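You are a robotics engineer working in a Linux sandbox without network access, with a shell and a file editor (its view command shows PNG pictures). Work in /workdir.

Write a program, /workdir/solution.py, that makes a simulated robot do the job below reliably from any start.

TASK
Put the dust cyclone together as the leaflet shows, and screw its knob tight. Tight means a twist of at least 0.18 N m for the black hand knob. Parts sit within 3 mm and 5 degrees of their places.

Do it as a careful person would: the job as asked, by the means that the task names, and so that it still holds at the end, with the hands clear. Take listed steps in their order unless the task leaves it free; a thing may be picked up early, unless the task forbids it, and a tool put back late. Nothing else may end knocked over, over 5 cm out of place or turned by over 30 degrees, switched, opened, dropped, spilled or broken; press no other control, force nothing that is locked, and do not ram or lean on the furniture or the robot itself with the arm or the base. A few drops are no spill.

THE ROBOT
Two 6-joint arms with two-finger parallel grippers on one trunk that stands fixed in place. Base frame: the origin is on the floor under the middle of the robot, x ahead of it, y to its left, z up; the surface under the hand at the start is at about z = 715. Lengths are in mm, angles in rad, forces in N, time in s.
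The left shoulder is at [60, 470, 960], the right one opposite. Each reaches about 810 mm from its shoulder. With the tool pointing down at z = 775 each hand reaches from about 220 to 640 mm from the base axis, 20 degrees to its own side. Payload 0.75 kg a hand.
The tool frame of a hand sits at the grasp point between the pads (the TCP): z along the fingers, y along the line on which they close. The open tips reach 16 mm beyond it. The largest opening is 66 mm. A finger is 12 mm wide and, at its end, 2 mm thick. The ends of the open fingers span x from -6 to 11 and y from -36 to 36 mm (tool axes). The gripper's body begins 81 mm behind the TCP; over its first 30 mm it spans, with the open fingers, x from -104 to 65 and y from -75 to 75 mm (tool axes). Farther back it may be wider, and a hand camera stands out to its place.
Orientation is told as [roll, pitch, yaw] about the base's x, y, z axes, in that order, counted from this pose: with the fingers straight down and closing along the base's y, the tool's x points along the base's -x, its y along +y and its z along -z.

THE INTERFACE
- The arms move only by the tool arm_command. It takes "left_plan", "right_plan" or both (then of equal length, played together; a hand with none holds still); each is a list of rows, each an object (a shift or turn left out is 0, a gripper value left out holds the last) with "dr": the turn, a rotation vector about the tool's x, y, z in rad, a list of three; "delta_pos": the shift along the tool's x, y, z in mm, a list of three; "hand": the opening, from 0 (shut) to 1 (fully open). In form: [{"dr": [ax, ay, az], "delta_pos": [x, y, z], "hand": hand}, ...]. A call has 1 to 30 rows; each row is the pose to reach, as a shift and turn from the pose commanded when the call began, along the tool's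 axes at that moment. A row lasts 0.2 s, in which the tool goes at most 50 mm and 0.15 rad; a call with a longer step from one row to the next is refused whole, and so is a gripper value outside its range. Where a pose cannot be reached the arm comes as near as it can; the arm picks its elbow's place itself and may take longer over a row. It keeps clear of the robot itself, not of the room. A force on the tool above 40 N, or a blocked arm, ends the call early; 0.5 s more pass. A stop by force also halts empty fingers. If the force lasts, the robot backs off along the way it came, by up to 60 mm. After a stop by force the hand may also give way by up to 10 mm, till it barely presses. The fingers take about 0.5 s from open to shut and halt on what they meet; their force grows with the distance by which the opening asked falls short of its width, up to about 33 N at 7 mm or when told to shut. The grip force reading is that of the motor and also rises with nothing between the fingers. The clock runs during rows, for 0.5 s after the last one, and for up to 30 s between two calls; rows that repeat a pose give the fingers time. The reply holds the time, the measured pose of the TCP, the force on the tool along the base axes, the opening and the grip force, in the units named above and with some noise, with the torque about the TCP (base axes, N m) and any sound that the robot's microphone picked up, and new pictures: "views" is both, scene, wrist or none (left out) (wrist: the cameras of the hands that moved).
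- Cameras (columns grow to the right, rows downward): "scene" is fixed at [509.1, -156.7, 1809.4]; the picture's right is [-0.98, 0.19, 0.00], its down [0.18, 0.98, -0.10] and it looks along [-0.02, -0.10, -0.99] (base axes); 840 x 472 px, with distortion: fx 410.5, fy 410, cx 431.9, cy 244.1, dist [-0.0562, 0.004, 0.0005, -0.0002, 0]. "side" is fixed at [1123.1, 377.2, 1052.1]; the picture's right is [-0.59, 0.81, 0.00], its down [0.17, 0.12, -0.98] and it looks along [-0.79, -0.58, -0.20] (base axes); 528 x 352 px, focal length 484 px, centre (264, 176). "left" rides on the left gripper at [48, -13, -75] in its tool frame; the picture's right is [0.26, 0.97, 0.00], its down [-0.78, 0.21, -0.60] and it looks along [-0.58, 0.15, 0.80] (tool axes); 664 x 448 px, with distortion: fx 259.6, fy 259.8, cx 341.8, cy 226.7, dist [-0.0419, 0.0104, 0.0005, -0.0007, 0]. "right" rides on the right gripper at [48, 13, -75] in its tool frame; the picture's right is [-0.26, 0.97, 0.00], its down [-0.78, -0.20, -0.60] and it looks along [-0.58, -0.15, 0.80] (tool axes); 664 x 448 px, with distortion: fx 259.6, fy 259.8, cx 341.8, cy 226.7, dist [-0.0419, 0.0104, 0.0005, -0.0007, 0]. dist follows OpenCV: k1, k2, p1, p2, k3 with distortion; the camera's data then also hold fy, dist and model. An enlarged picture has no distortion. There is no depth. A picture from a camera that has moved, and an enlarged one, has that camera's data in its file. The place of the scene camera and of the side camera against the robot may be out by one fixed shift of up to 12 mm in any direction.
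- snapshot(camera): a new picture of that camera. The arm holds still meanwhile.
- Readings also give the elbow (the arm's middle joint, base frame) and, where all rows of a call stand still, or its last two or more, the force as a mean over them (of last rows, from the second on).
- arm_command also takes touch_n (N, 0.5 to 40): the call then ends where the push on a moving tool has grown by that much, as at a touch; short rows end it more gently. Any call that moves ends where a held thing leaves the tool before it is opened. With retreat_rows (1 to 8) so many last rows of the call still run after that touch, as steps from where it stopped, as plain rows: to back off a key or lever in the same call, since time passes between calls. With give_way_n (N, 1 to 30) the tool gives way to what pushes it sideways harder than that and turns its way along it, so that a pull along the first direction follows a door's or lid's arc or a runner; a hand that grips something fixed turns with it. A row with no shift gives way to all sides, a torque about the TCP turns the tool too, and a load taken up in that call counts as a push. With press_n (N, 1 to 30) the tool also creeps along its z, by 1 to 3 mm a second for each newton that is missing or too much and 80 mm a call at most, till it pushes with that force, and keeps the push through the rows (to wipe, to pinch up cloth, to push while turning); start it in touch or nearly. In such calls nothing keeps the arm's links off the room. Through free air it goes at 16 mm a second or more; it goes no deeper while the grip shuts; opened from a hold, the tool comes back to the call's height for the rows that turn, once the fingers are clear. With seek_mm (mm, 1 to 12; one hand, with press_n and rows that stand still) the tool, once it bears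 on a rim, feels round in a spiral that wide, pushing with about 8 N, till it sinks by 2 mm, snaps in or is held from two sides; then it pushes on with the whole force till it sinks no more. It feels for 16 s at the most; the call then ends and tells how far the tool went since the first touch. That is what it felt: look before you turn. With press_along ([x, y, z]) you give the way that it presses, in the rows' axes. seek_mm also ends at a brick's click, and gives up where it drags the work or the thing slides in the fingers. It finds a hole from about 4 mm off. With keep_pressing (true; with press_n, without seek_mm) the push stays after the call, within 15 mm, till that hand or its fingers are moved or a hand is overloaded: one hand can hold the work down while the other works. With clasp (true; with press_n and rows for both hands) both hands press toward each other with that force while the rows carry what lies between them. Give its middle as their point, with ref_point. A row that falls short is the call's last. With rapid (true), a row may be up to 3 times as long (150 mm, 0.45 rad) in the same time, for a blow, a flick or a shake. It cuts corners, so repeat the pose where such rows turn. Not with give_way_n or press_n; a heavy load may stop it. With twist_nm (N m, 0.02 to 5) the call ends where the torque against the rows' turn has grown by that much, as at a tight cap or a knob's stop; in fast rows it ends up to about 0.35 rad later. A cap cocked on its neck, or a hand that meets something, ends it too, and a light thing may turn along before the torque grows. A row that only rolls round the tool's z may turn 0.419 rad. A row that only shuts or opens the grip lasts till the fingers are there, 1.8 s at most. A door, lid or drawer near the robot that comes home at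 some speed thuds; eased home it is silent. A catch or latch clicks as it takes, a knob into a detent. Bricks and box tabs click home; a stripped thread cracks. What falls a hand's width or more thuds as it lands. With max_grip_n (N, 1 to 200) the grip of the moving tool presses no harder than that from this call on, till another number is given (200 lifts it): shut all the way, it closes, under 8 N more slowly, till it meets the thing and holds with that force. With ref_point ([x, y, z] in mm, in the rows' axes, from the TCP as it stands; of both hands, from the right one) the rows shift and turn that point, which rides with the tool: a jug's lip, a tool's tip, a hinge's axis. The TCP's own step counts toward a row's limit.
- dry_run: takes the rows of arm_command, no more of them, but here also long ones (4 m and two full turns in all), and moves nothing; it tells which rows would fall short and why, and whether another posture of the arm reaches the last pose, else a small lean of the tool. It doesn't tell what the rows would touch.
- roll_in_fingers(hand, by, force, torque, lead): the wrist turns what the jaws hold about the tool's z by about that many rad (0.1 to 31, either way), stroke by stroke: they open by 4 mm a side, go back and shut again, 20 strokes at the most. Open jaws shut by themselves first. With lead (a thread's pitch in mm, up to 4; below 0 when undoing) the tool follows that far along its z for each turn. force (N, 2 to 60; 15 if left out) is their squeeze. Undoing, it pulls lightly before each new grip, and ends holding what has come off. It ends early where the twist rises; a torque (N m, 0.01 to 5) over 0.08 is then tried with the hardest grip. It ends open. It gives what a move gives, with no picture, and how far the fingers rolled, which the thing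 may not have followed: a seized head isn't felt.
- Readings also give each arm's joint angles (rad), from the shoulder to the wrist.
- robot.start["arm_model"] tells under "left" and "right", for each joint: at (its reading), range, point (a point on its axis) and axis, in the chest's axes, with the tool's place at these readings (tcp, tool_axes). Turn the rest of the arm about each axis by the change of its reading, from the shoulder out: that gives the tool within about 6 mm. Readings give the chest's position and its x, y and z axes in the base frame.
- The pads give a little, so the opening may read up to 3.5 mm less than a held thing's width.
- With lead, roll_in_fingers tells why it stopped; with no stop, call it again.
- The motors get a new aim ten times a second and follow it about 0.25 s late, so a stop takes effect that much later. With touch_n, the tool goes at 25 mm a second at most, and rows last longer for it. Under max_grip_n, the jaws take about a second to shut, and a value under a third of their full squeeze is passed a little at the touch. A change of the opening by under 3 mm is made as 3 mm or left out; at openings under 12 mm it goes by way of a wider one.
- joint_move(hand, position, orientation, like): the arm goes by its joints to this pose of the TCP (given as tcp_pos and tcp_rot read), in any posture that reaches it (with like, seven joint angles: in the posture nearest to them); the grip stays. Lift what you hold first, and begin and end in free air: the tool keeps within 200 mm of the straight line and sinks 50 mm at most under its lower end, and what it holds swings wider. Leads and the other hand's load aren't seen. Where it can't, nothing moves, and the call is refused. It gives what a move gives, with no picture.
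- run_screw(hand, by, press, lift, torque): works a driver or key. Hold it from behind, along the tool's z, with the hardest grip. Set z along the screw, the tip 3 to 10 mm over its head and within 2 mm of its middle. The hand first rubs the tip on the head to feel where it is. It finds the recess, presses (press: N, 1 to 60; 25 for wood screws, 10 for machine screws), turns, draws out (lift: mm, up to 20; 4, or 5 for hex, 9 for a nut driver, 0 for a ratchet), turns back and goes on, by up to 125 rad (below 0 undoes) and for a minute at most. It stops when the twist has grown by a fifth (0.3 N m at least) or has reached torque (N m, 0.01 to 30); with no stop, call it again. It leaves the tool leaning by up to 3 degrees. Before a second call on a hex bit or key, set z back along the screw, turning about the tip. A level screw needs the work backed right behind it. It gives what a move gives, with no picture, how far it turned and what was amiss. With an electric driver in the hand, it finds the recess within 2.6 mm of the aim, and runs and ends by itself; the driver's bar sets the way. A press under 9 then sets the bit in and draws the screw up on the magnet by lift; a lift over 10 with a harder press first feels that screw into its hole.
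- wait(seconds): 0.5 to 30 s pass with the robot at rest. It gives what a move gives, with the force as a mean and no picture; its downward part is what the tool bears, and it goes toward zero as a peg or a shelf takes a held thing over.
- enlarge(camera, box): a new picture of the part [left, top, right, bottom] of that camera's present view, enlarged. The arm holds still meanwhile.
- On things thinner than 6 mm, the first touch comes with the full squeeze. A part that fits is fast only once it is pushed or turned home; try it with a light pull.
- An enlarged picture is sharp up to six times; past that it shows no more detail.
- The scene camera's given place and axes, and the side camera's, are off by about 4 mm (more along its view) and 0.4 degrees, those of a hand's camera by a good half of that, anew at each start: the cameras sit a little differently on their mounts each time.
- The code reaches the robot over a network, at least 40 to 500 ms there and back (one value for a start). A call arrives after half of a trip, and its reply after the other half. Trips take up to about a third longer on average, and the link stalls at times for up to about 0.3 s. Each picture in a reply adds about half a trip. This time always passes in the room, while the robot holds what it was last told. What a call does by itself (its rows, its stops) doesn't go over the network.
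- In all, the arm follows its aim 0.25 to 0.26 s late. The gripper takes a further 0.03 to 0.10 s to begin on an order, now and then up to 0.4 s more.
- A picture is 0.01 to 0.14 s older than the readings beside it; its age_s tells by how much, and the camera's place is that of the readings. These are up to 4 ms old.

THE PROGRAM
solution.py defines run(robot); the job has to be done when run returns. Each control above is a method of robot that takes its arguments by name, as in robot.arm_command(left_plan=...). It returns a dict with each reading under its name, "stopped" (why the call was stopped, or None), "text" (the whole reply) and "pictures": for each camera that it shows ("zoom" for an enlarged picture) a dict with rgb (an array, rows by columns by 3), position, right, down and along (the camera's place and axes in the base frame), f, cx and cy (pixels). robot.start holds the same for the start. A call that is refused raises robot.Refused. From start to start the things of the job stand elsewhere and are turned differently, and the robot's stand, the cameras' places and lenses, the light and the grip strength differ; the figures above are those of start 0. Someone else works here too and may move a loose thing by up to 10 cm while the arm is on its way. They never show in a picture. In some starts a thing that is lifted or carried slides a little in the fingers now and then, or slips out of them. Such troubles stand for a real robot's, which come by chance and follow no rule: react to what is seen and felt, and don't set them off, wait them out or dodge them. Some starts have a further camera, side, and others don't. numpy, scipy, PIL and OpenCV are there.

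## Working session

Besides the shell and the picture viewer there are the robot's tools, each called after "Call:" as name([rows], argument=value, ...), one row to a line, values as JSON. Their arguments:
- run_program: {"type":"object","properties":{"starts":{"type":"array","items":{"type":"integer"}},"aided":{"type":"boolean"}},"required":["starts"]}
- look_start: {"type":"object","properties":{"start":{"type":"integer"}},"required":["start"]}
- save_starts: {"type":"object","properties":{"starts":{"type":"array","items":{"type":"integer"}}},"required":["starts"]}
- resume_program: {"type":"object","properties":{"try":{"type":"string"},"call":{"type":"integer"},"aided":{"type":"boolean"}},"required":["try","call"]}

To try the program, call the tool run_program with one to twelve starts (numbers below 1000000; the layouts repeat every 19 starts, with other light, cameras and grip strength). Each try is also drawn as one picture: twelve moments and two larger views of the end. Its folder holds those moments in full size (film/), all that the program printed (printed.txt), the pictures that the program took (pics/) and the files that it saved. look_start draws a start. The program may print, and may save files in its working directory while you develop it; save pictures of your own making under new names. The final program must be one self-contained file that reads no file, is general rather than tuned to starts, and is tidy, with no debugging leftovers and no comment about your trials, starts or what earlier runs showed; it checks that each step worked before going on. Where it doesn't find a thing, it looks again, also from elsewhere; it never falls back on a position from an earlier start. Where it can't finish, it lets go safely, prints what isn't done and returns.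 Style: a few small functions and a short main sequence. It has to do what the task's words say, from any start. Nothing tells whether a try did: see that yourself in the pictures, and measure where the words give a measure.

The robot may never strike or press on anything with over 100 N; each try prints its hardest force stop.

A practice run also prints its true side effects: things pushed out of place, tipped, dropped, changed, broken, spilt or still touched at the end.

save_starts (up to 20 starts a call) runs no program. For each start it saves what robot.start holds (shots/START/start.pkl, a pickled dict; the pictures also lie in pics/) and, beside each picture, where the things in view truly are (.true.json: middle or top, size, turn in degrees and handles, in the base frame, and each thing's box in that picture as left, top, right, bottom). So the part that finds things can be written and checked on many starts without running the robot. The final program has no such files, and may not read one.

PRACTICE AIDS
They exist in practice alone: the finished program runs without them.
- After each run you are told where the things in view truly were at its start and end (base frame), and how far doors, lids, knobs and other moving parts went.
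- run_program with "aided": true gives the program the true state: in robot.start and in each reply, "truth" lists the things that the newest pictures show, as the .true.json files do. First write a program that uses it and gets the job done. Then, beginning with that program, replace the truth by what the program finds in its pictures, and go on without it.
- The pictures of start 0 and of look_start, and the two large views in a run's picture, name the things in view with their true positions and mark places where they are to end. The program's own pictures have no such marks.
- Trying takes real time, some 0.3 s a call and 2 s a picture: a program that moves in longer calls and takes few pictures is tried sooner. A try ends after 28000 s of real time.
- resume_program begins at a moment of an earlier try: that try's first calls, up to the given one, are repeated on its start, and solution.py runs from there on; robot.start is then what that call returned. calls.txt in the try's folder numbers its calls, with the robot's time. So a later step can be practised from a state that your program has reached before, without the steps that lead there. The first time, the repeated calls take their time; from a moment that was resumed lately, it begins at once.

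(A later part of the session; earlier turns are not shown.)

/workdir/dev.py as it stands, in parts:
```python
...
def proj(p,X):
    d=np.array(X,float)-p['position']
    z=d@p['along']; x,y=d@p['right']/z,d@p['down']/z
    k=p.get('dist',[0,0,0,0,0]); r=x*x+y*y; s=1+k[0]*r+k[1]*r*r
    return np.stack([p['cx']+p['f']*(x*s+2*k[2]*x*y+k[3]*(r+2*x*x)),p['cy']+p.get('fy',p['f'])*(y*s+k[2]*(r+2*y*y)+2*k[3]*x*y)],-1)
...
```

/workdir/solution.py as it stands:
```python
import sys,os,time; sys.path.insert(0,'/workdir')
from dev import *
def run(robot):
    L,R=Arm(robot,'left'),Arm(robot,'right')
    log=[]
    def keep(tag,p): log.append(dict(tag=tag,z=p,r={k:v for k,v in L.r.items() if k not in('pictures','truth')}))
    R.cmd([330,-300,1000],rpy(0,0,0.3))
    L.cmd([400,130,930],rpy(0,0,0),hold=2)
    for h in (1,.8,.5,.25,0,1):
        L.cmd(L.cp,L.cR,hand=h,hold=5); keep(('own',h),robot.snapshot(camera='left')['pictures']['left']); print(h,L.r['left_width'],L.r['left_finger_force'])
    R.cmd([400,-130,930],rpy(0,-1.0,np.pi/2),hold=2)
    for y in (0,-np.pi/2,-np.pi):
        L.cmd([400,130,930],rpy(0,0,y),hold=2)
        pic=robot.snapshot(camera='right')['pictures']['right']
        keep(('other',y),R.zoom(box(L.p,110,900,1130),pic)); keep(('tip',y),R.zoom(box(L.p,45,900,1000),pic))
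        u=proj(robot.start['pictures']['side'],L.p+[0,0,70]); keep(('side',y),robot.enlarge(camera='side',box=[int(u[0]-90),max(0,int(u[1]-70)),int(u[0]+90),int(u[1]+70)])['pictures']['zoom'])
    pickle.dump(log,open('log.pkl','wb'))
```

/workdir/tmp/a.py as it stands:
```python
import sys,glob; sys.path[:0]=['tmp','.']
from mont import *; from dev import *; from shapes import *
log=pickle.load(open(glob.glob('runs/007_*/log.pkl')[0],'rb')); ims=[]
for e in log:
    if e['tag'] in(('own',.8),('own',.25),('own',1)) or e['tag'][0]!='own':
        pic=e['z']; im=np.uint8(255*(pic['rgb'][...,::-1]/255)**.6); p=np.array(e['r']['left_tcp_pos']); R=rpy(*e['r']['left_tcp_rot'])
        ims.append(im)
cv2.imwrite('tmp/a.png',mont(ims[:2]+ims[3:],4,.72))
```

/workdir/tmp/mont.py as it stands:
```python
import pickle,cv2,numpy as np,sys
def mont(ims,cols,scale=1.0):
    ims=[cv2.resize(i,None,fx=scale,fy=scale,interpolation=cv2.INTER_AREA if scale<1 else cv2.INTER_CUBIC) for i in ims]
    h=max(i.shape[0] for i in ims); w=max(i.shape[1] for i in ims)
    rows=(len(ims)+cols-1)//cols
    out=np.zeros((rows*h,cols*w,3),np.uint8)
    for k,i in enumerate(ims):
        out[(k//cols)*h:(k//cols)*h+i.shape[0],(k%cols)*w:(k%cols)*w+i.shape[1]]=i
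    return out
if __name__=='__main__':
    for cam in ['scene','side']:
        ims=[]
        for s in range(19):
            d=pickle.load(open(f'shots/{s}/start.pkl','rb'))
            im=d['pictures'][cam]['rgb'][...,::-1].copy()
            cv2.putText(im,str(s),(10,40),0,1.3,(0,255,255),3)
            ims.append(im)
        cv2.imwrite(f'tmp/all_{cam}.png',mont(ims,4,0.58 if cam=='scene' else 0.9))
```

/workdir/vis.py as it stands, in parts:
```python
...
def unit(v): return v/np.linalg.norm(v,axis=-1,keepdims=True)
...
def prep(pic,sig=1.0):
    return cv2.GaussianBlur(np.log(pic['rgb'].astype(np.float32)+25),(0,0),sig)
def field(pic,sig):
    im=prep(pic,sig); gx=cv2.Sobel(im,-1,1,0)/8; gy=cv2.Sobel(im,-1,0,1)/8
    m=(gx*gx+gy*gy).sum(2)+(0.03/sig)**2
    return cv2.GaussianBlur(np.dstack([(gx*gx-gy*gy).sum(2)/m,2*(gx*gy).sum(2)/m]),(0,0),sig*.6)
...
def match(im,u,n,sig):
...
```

View /workdir/tmp/a.png

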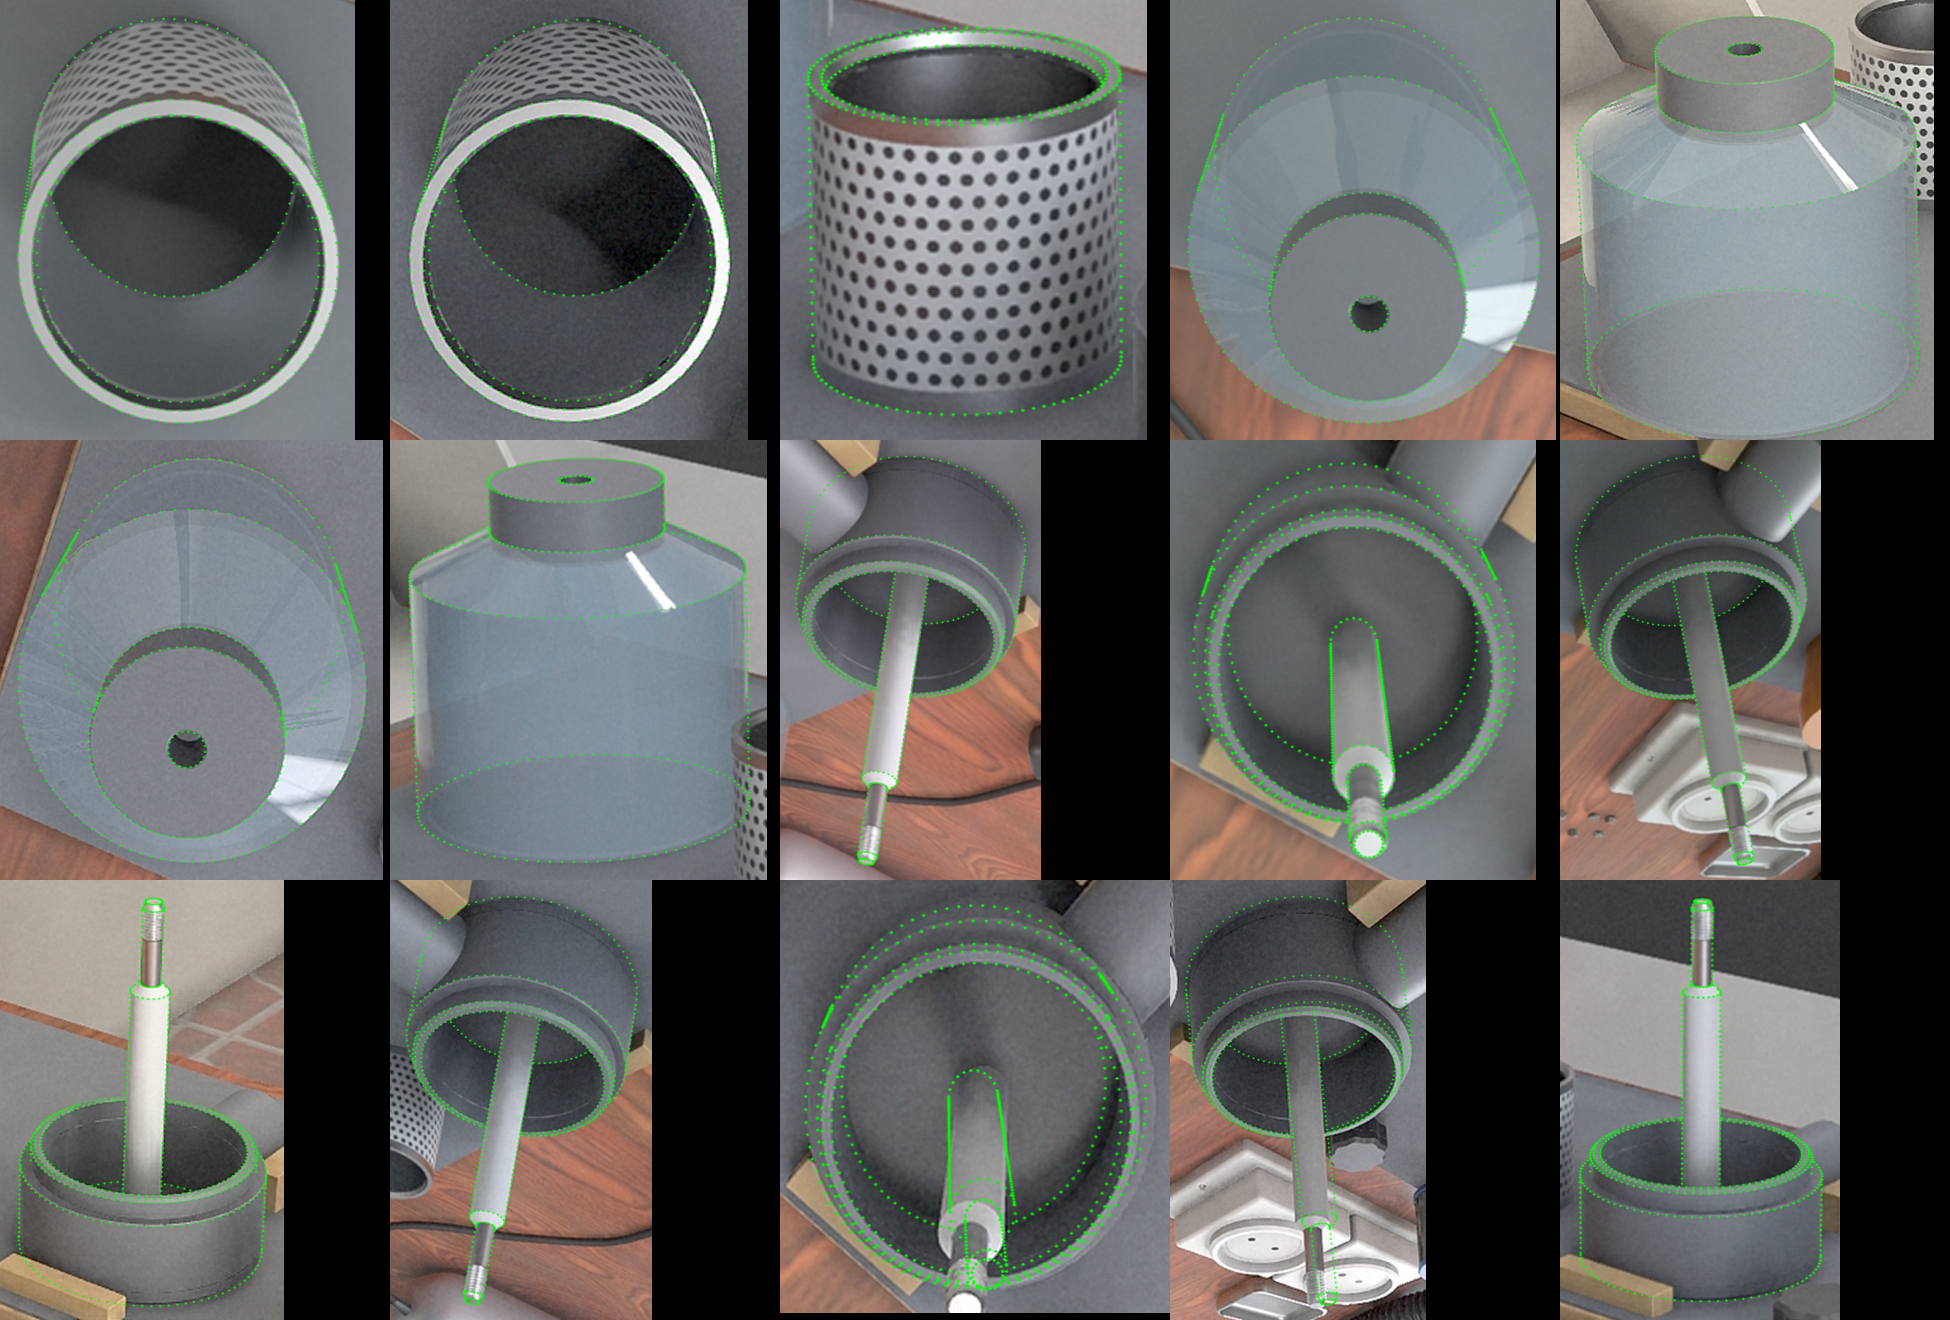

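```bash
cd /workdir; sed -i "s/box=\[int(u\[0\]-90),max(0,int(u\[1\]-70)),int(u\[0\]+90),int(u\[1\]+70)\]/box=[int(u[0]-40),max(0,int(u[1]-28)),int(u[0]+40),int(u[1]+28)]/" solution.py; sed -i 's/runs\/007_/runs\/008_/' tmp/a.py; sed -i 's/ims\[:2\]+ims\[3:\],4,.72/ims[:3]+ims[4:],4,.72/' tmp/a.py
```

```text
(no output)
```

Call:
run_program(starts=[7], aided=true)

```text
start 7: the program ran to its end; ended at 33 s after 30 calls; force stops 0; side effects: none; picture: runs/008_start7/film.png
truly, at the start (base frame, mm): orange cone middle [307.0, 172.0, 749.0], turned -109.0 degrees; pleated filter middle [319.0, 258.0, 753.0], turned 178.0 degrees; mesh sleeve middle [261.0, -158.0, 753.0], turned -162.0 degrees; clear dome middle [407.0, -99.0, 774.0], turned 172.0 degrees; black hand knob middle [411.0, 172.0, 737.0], turned 158.0 degrees; cyclone foot middle [354.0, 30.0, 797.0], turned -90.0 degrees; grey job board middle [335.0, 30.0, 729.0], turned -90.0 degrees; black hand vacuum plug middle [545.0, 0.0, 734.0], turned -25.0 degrees; hand vacuum cord middle [526.0, -275.0, 721.0]; grit crumb middle [626.0, 111.0, 718.0], turned -130.0 degrees; grit crumb middle [651.0, 82.0, 717.0], turned 18.0 degrees; grit crumb by the sockets middle [582.0, 285.0, 718.0], turned -58.0 degrees; grit crumb by the sockets middle [589.0, 223.0, 718.0], turned 22.0 degrees; silver hand vacuum middle [634.0, -293.0, 797.0], turned 85.0 degrees
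truly, at the end (base frame, mm): orange cone middle [307.0, 172.0, 749.0], turned -109.0 degrees; pleated filter middle [319.0, 258.0, 753.0], turned 178.0 degrees; mesh sleeve middle [261.0, -158.0, 753.0], turned -162.0 degrees; clear dome middle [407.0, -99.0, 774.0], turned 172.0 degrees; black hand knob middle [411.0, 172.0, 737.0], turned 158.0 degrees; cyclone foot middle [354.0, 30.0, 797.0], turned -90.0 degrees; grey job board middle [335.0, 30.0, 729.0], turned -90.0 degrees; black hand vacuum plug middle [545.0, 0.0, 734.0], turned -25.0 degrees; hand vacuum cord middle [526.0, -275.0, 721.0]; grit crumb by the sockets middle [589.0, 223.0, 718.0], turned 22.0 degrees; grit crumb middle [627.0, 125.0, 718.0], turned 71.0 degrees; grit crumb middle [626.0, 111.0, 718.0], turned -130.0 degrees; grit crumb middle [628.0, 84.0, 718.0], turned 107.0 degrees; grit crumb by the sockets middle [582.0, 285.0, 718.0], turned -58.0 degrees; grit crumb middle [652.0, 127.0, 717.0], turned 108.0 degrees; grit crumb middle [654.0, 106.0, 718.0], turned -119.0 degrees
truly, parts that move: hand vacuum switch turns from -11 (shut) to 11 (open) degrees: -11 at the start, -11 to -11 on the way, -11 at the end; dust cup release button slides from 0 (shut) to 3 (open) mm: -0 at the start, -0 to -0 on the way, -0 at the end
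1 66.0 0.0
0.8 53.0 0.1
0.5 33.0 0.1
0.25 16.9 0.1
0 0.0 24.2
1 66.0 0.1
```

```bash
cd /workdir; python3 tmp/a.py
```

```text
(no output)
```

View /workdir/tmp/a.png

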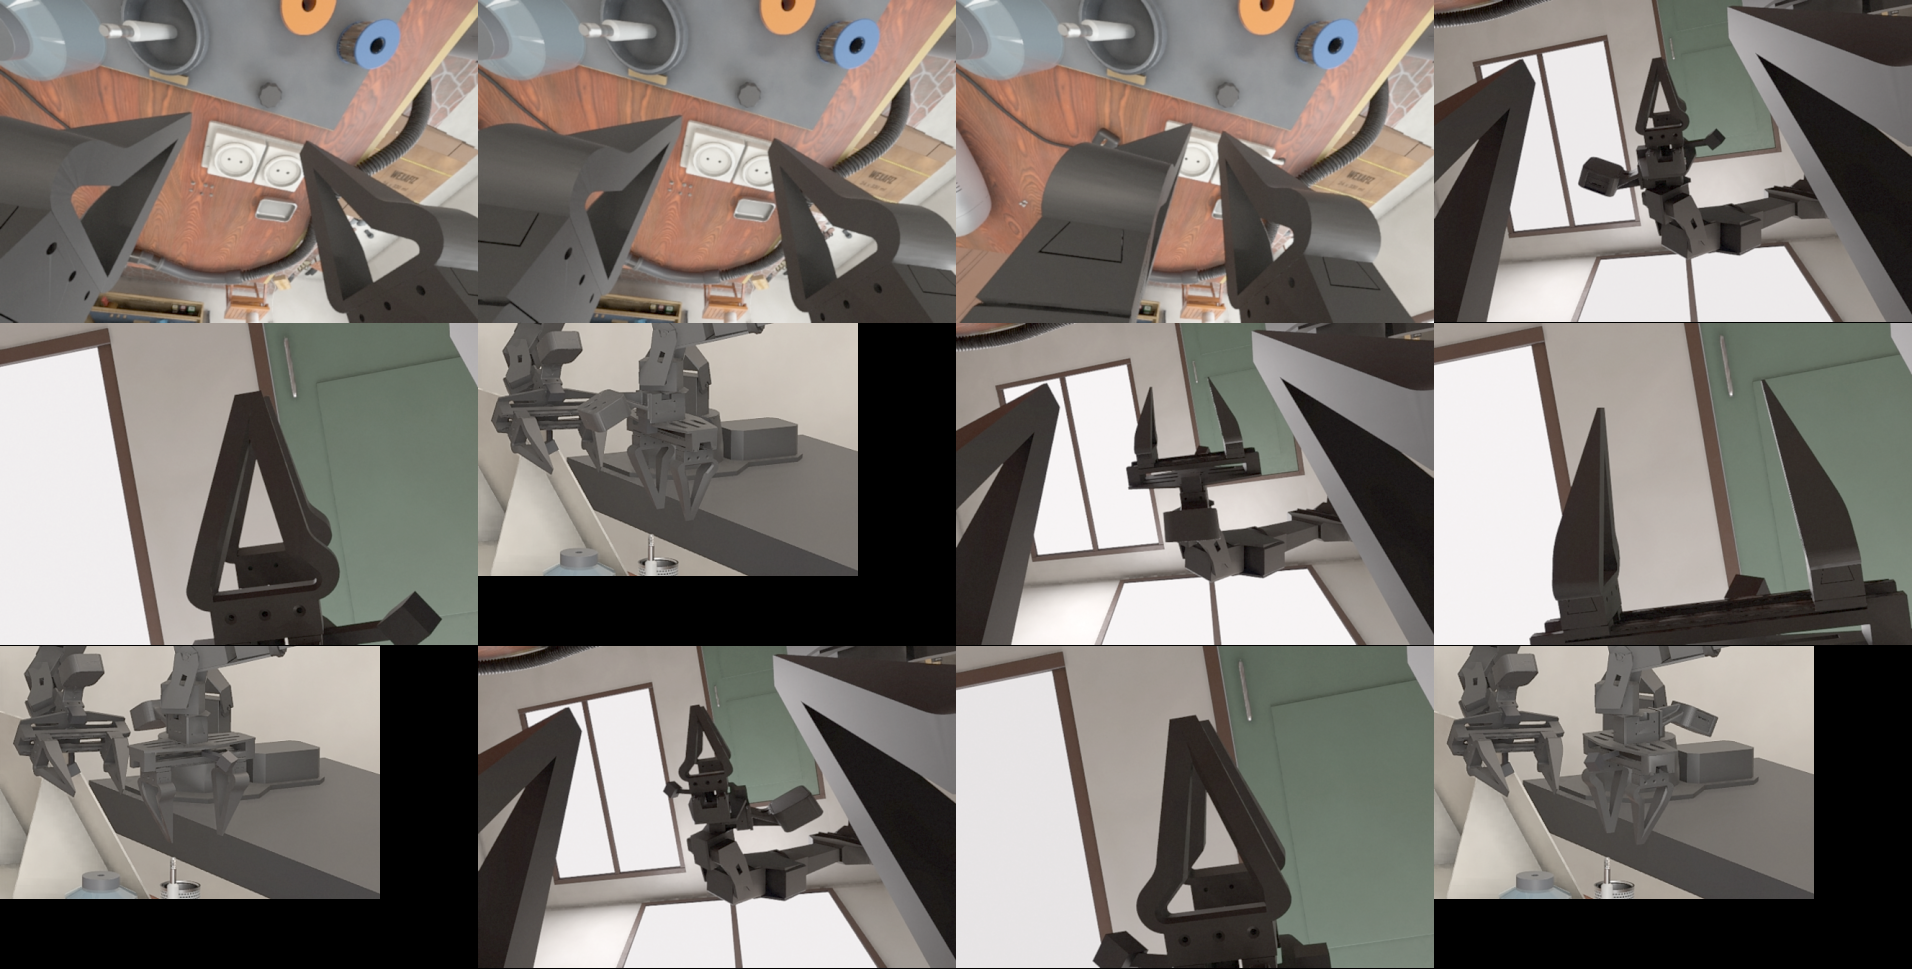

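```bash
cd /workdir; cat > tmp/a.py <<'E'
import sys,glob; sys.path[:0]=['tmp','.']
from mont import *; from dev import *; from shapes import *
ims=[]; s=8
x,z=np.meshgrid(np.arange(-30,30,1/s),np.arange(25,-50,-1/s))
for side in('left','right'):
  for y in(-33,33):
    acc=[]
    for n in range(19):
        d=pickle.load(open(f'shots/{n}/start.pkl','rb')); pic=d['pictures'][side]; p=np.array(d[side+'_tcp_pos']); R=rpy(*d[side+'_tcp_rot'])
        u=proj(pic,np.dstack([x,0*x+y,z])@R.T+p); acc.append(cv2.remap(np.uint8(255*(pic['rgb'][...,::-1]/255)**.6),np.float32(u),None,cv2.INTER_CUBIC))
    for im in (np.uint8(np.median(acc,0)),acc[0]):
        for k in range(-30,30,5):
            for h in range(-50,25,5): cv2.circle(im,((k+30)*s,(25-h)*s),2 if k%10==0 and h%10==0 else 1,(0,255,0) if k and h else (0,0,255),-1)
        ims.append(im)
cv2.imwrite('tmp/a.png',mont(ims[::2]+ims[1::2],4,1))
def ray(p,u):
    K=np.array([[p['f'],0,p['cx']],[0,p.get('fy',p['f']),p['cy']],[0,0,1]]); v=cv2.undistortPoints(np.float64([[u]]),K,np.array(p.get('dist',[0,0,0,0,0]),float))[0,0]
    return unit(p['along']+v[0]*p['right']+v[1]*p['down'])
d=pickle.load(open(f'shots/0/start.pkl','rb'))['pictures']
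A=0;b=0
for c,u in(('scene',(526,85)),('side',(208,140))):
    r=ray(d[c],u); P=np.eye(3)-np.outer(r,r); A=A+P; b=b+P@d[c]['position']
print(np.linalg.solve(A,b))
for u in((526,85),(600,460)):
    r=ray(d['scene'],u)
    for zz in (880,890,900): print(u,d['scene']['position']+r*(zz-d['scene']['position'][2])/r[2])
print([ (pickle.load(open(f'shots/{n}/start.pkl','rb'))['pictures']['left']['f'],pickle.load(open(f'shots/{n}/start.pkl','rb'))['pictures']['left']['rgb'].shape[:2]) for n in range(19)])
E
python3 tmp/a.py
```

```text
[ 173.28 -552.99  881.92]
(526, 85) [ 197.85 -586.26  880.  ]
(526, 85) [ 201.2  -581.64  890.  ]
(526, 85) [ 204.55 -577.02  900.  ]
(600, 460) [215.29 290.68 880.  ]
(600, 460) [218.45 285.86 890.  ]
(600, 460) [221.61 281.05 900.  ]
[(259.6, (448, 664)), (259.6, (448, 664)), (259.6, (448, 664)), (259.6, (448, 664)), (259.6, (448, 664)), (259.6, (448, 664)), (259.6, (448, 664)), (259.6, (448, 664)), (259.6, (448, 664)), (259.6, (448, 664)), (259.6, (448, 664)), (259.6, (448, 664)), (259.6, (448, 664)), (259.6, (448, 664)), (259.6, (448, 664)), (259.6, (448, 664)), (259.6, (448, 664)), (259.6, (448, 664)), (259.6, (448, 664))]
```

View /workdir/tmp/a.png

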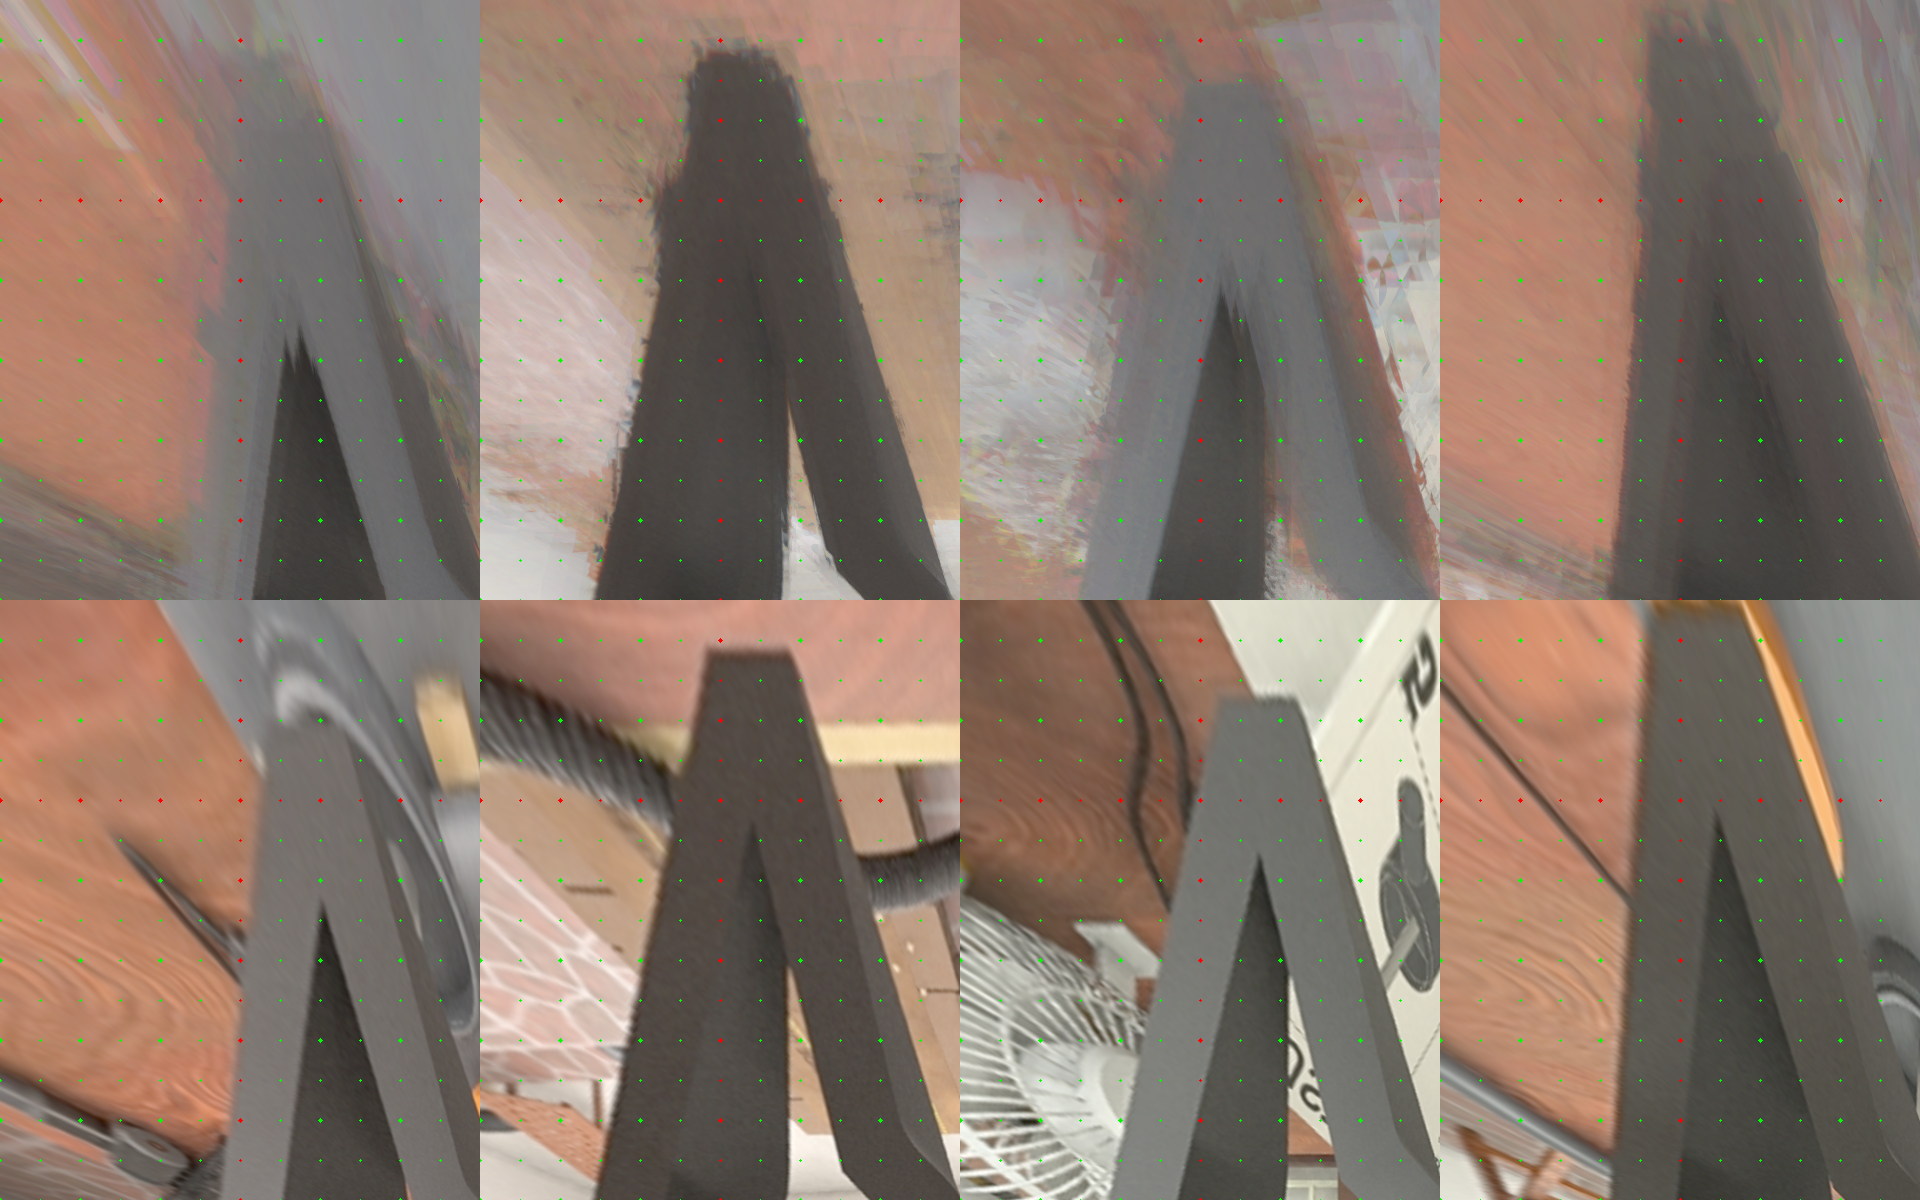

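```bash
cd /workdir; cat > tmp/fing.py <<'E'
import sys,glob,json; sys.path[:0]=['tmp','.']
from mont import *; from dev import *; from shapes import *
from scipy.optimize import least_squares
V=[]
for n in range(19):
    d=pickle.load(open(f'shots/{n}/start.pkl','rb'))
    for side in('left','right'): V.append(dict(id=len(V),pic=d['pictures'][side],p=np.array(d[side+'_tcp_pos']),R=rpy(*d[side+'_tcp_rot']),w=66,side=side))
for e in pickle.load(open('runs/008_start7/log.pkl','rb'))[:4]:
    V.append(dict(id=14,pic=e['z'],p=np.array(e['r']['left_tcp_pos']),R=rpy(*e['r']['left_tcp_rot']),w=e['r']['left_width'],side='left'))
par=dict(xa=-3,xb=8,xc=-16,xd=20,xh=3,zh=-5,xe=-7,xf=12,k=.02,t0=1.5,t1=10,y0=0,zt=16); names=list(par); x=np.array(list(par.values()),float); x0=x.copy()
def lines(x):
    g=dict(zip(names,x)); y=lambda z:g['y0']+g['k']*(16-z)
    P=lambda a,z,t=0:(a,y(z)+t,z); zt=g['zt']
    return np.array([[P(g['xa'],zt),P(g['xb'],zt)],[P(g['xa'],zt),P(g['xc'],-40)],[P(g['xb'],zt),P(g['xd'],-35)],[P(g['xh'],g['zh']),P(g['xe'],-40)],[P(g['xh'],g['zh']),P(g['xf'],-35)],[P(g['xb'],zt,g['t0']),P(g['xd'],-35,g['t1'])]])
def pts(x,w):
    L=lines(x)+[0,w/2,0]; L=np.r_[L,L*[1,-1,1]]; s=np.linspace(.1,.9,14)[:,None,None]
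    return (L[:,0]+s*(L[:,1]-L[:,0])).reshape(-1,3),np.tile(unit(L[:,1]-L[:,0]),(14,1))
def un(v,x,o):
    P,T=pts(x,v['w']); X=(P-o)@v['R'].T+v['p']; u=proj(v['pic'],X); t=unit(proj(v['pic'],X+.1*T@v['R'].T)-u); return u,np.c_[-t[:,1],t[:,0]]
O=np.zeros((38,3))
for v in V: v['im']=prep(v['pic'],.8); v['f']=field(v['pic'],2)
g=np.arange(-8,8.1,1); G=np.stack(np.meshgrid(g,g,g),-1).reshape(-1,3)
for rep in range(2):
  for v in V[:38]:
    u,n=un(v,x,0); P,T=pts(x,v['w']); U=proj(v['pic'],(P-G[:,None])@v['R'].T+v['p'])
    S=(cv2.remap(v['f'],np.float32(U),None,cv2.INTER_LINEAR)*np.c_[n[:,0]**2-n[:,1]**2,2*n[:,0]*n[:,1]]).sum(2).mean(1); O[v['id']]=G[S.argmax()]; v['S']=S.max()
  for sig in (6,4,3,2,2,1.5,1,1):
    M=[]
    for v in V:
        u,n=un(v,x,O[v['id']]); e,w=match(v['im'],u,n,sig); M.append((u+n*e[:,None],n,np.sqrt(w)*((u>3).all(1)&(u<[660,444]).all(1))))
    def res(y):
        o=y[len(x):].reshape(-1,3); out=[(y[:len(x)]-x0)*.1,o.ravel()*.3]
        for v,(u,n,w) in zip(V,M):
            r=((proj(v['pic'],(pts(y[:len(x)],v['w'])[0]-o[v['id']])@v['R'].T+v['p'])-u)*n).sum(1); out.append(w*r/np.sqrt(1+(r/(.6*sig))**2))
        return np.concatenate(out)
    y=least_squares(res,np.r_[x,O.ravel()],max_nfev=4).x; x=y[:len(x)]; O=y[len(x):].reshape(-1,3)
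  print(dict(zip(names,np.round(x,3).tolist())),O.mean(0),O.std(0))
print(lines(x)); print(np.c_[O[0::2],O[1::2],np.array([v['S'] for v in V[:38]]).reshape(-1,2)])
ims=[]
for v in (V[0],V[11],V[31],V[-2],V[-1],V[20]):
    im=np.uint8(255*(v['pic']['rgb'][...,::-1]/255)**.6)
    for q in un(v,x,O[v['id']])[0]: cv2.circle(im,tuple(np.int32(q*16)),14,(0,255,0),-1,cv2.LINE_AA,4)
    ims.append(im[110:380,60:620])
cv2.imwrite('tmp/a.png',mont(ims,3,1.1))
E
time python3 tmp/fing.py
```

```text
{'xa': -2.695, 'xb': 7.447, 'xc': -23.309, 'xd': 17.863, 'xh': 1.153, 'zh': -0.255, 'xe': -13.196, 'xf': 8.124, 'k': 0.097, 't0': 1.491, 't1': 19.948, 'y0': 0.56, 'zt': 18.101} [ 0.06  0.16 -0.04] [2.49 1.63 2.68]
{'xa': -2.696, 'xb': 7.448, 'xc': -23.308, 'xd': 17.862, 'xh': 1.152, 'zh': -0.255, 'xe': -13.196, 'xf': 8.124, 'k': 0.097, 't0': 1.488, 't1': 19.95, 'y0': 0.561, 'zt': 18.102} [ 0.06  0.16 -0.04] [2.49 1.63 2.68]
[[[ -2.7    0.36  18.1 ]
  [  7.45   0.36  18.1 ]]

 [[ -2.7    0.36  18.1 ]
  [-23.31   6.02 -40.  ]]

 [[  7.45   0.36  18.1 ]
  [ 17.86   5.53 -35.  ]]

 [[  1.15   2.14  -0.26]
  [-13.2    6.02 -40.  ]]

 [[  1.15   2.14  -0.26]
  [  8.12   5.53 -35.  ]]

 [[  7.45   1.84  18.1 ]
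  [ 17.86  25.48 -35.  ]]]
[[-2.3   1.47  1.36 -2.77  1.74  0.38  0.8   0.8 ]
 [ 1.16 -2.37 -1.34 -3.15  2.18 -1.62  0.82  0.83]
 [ 5.16  0.26 -3.82  2.39 -1.   -1.81  0.75  0.85]
 [ 0.27  0.56 -0.45  0.15  0.83 -0.27  0.86  0.82]
 [-2.31  1.35  1.18  2.97  0.52 -4.79  0.82  0.79]
 [ 3.71  2.96 -0.9   2.09 -0.17 -4.07  0.84  0.82]
 [ 1.39 -0.02 -2.82 -3.01  1.32 -0.94  0.85  0.82]
 [ 4.28 -2.97 -3.75 -2.25 -1.48  6.2   0.84  0.83]
 [-0.96 -0.86  0.7  -1.41  1.17  1.7   0.77  0.84]
 [-4.69 -0.69  4.23 -3.32  2.07 -0.31  0.85  0.82]
 [ 0.43 -1.93 -1.41  0.29 -3.82  1.1   0.82  0.78]
 [ 1.81  2.2  -0.93 -2.65 -0.65  2.22  0.84  0.81]
 [ 1.65  1.03  1.52 -1.34 -1.18  5.35  0.84  0.86]
 [-1.69  1.81  3.77  1.11  2.49 -3.12  0.8   0.81]
 [ 0.41 -1.51 -3.54 -1.49 -2.15  2.24  0.83  0.85]
 [ 3.6  -0.12 -1.57  4.43  2.69 -1.1   0.82  0.76]
 [-0.78 -0.32  0.25  1.14  1.25 -0.14  0.81  0.78]
 [-1.54  0.44  4.12  2.85 -0.98 -3.2   0.84  0.83]
 [ 0.01  0.63  0.64 -3.21 -0.7   3.4   0.82  0.86]]
real	0m41.746s
user	0m52.294s
sys	0m0.569s
```

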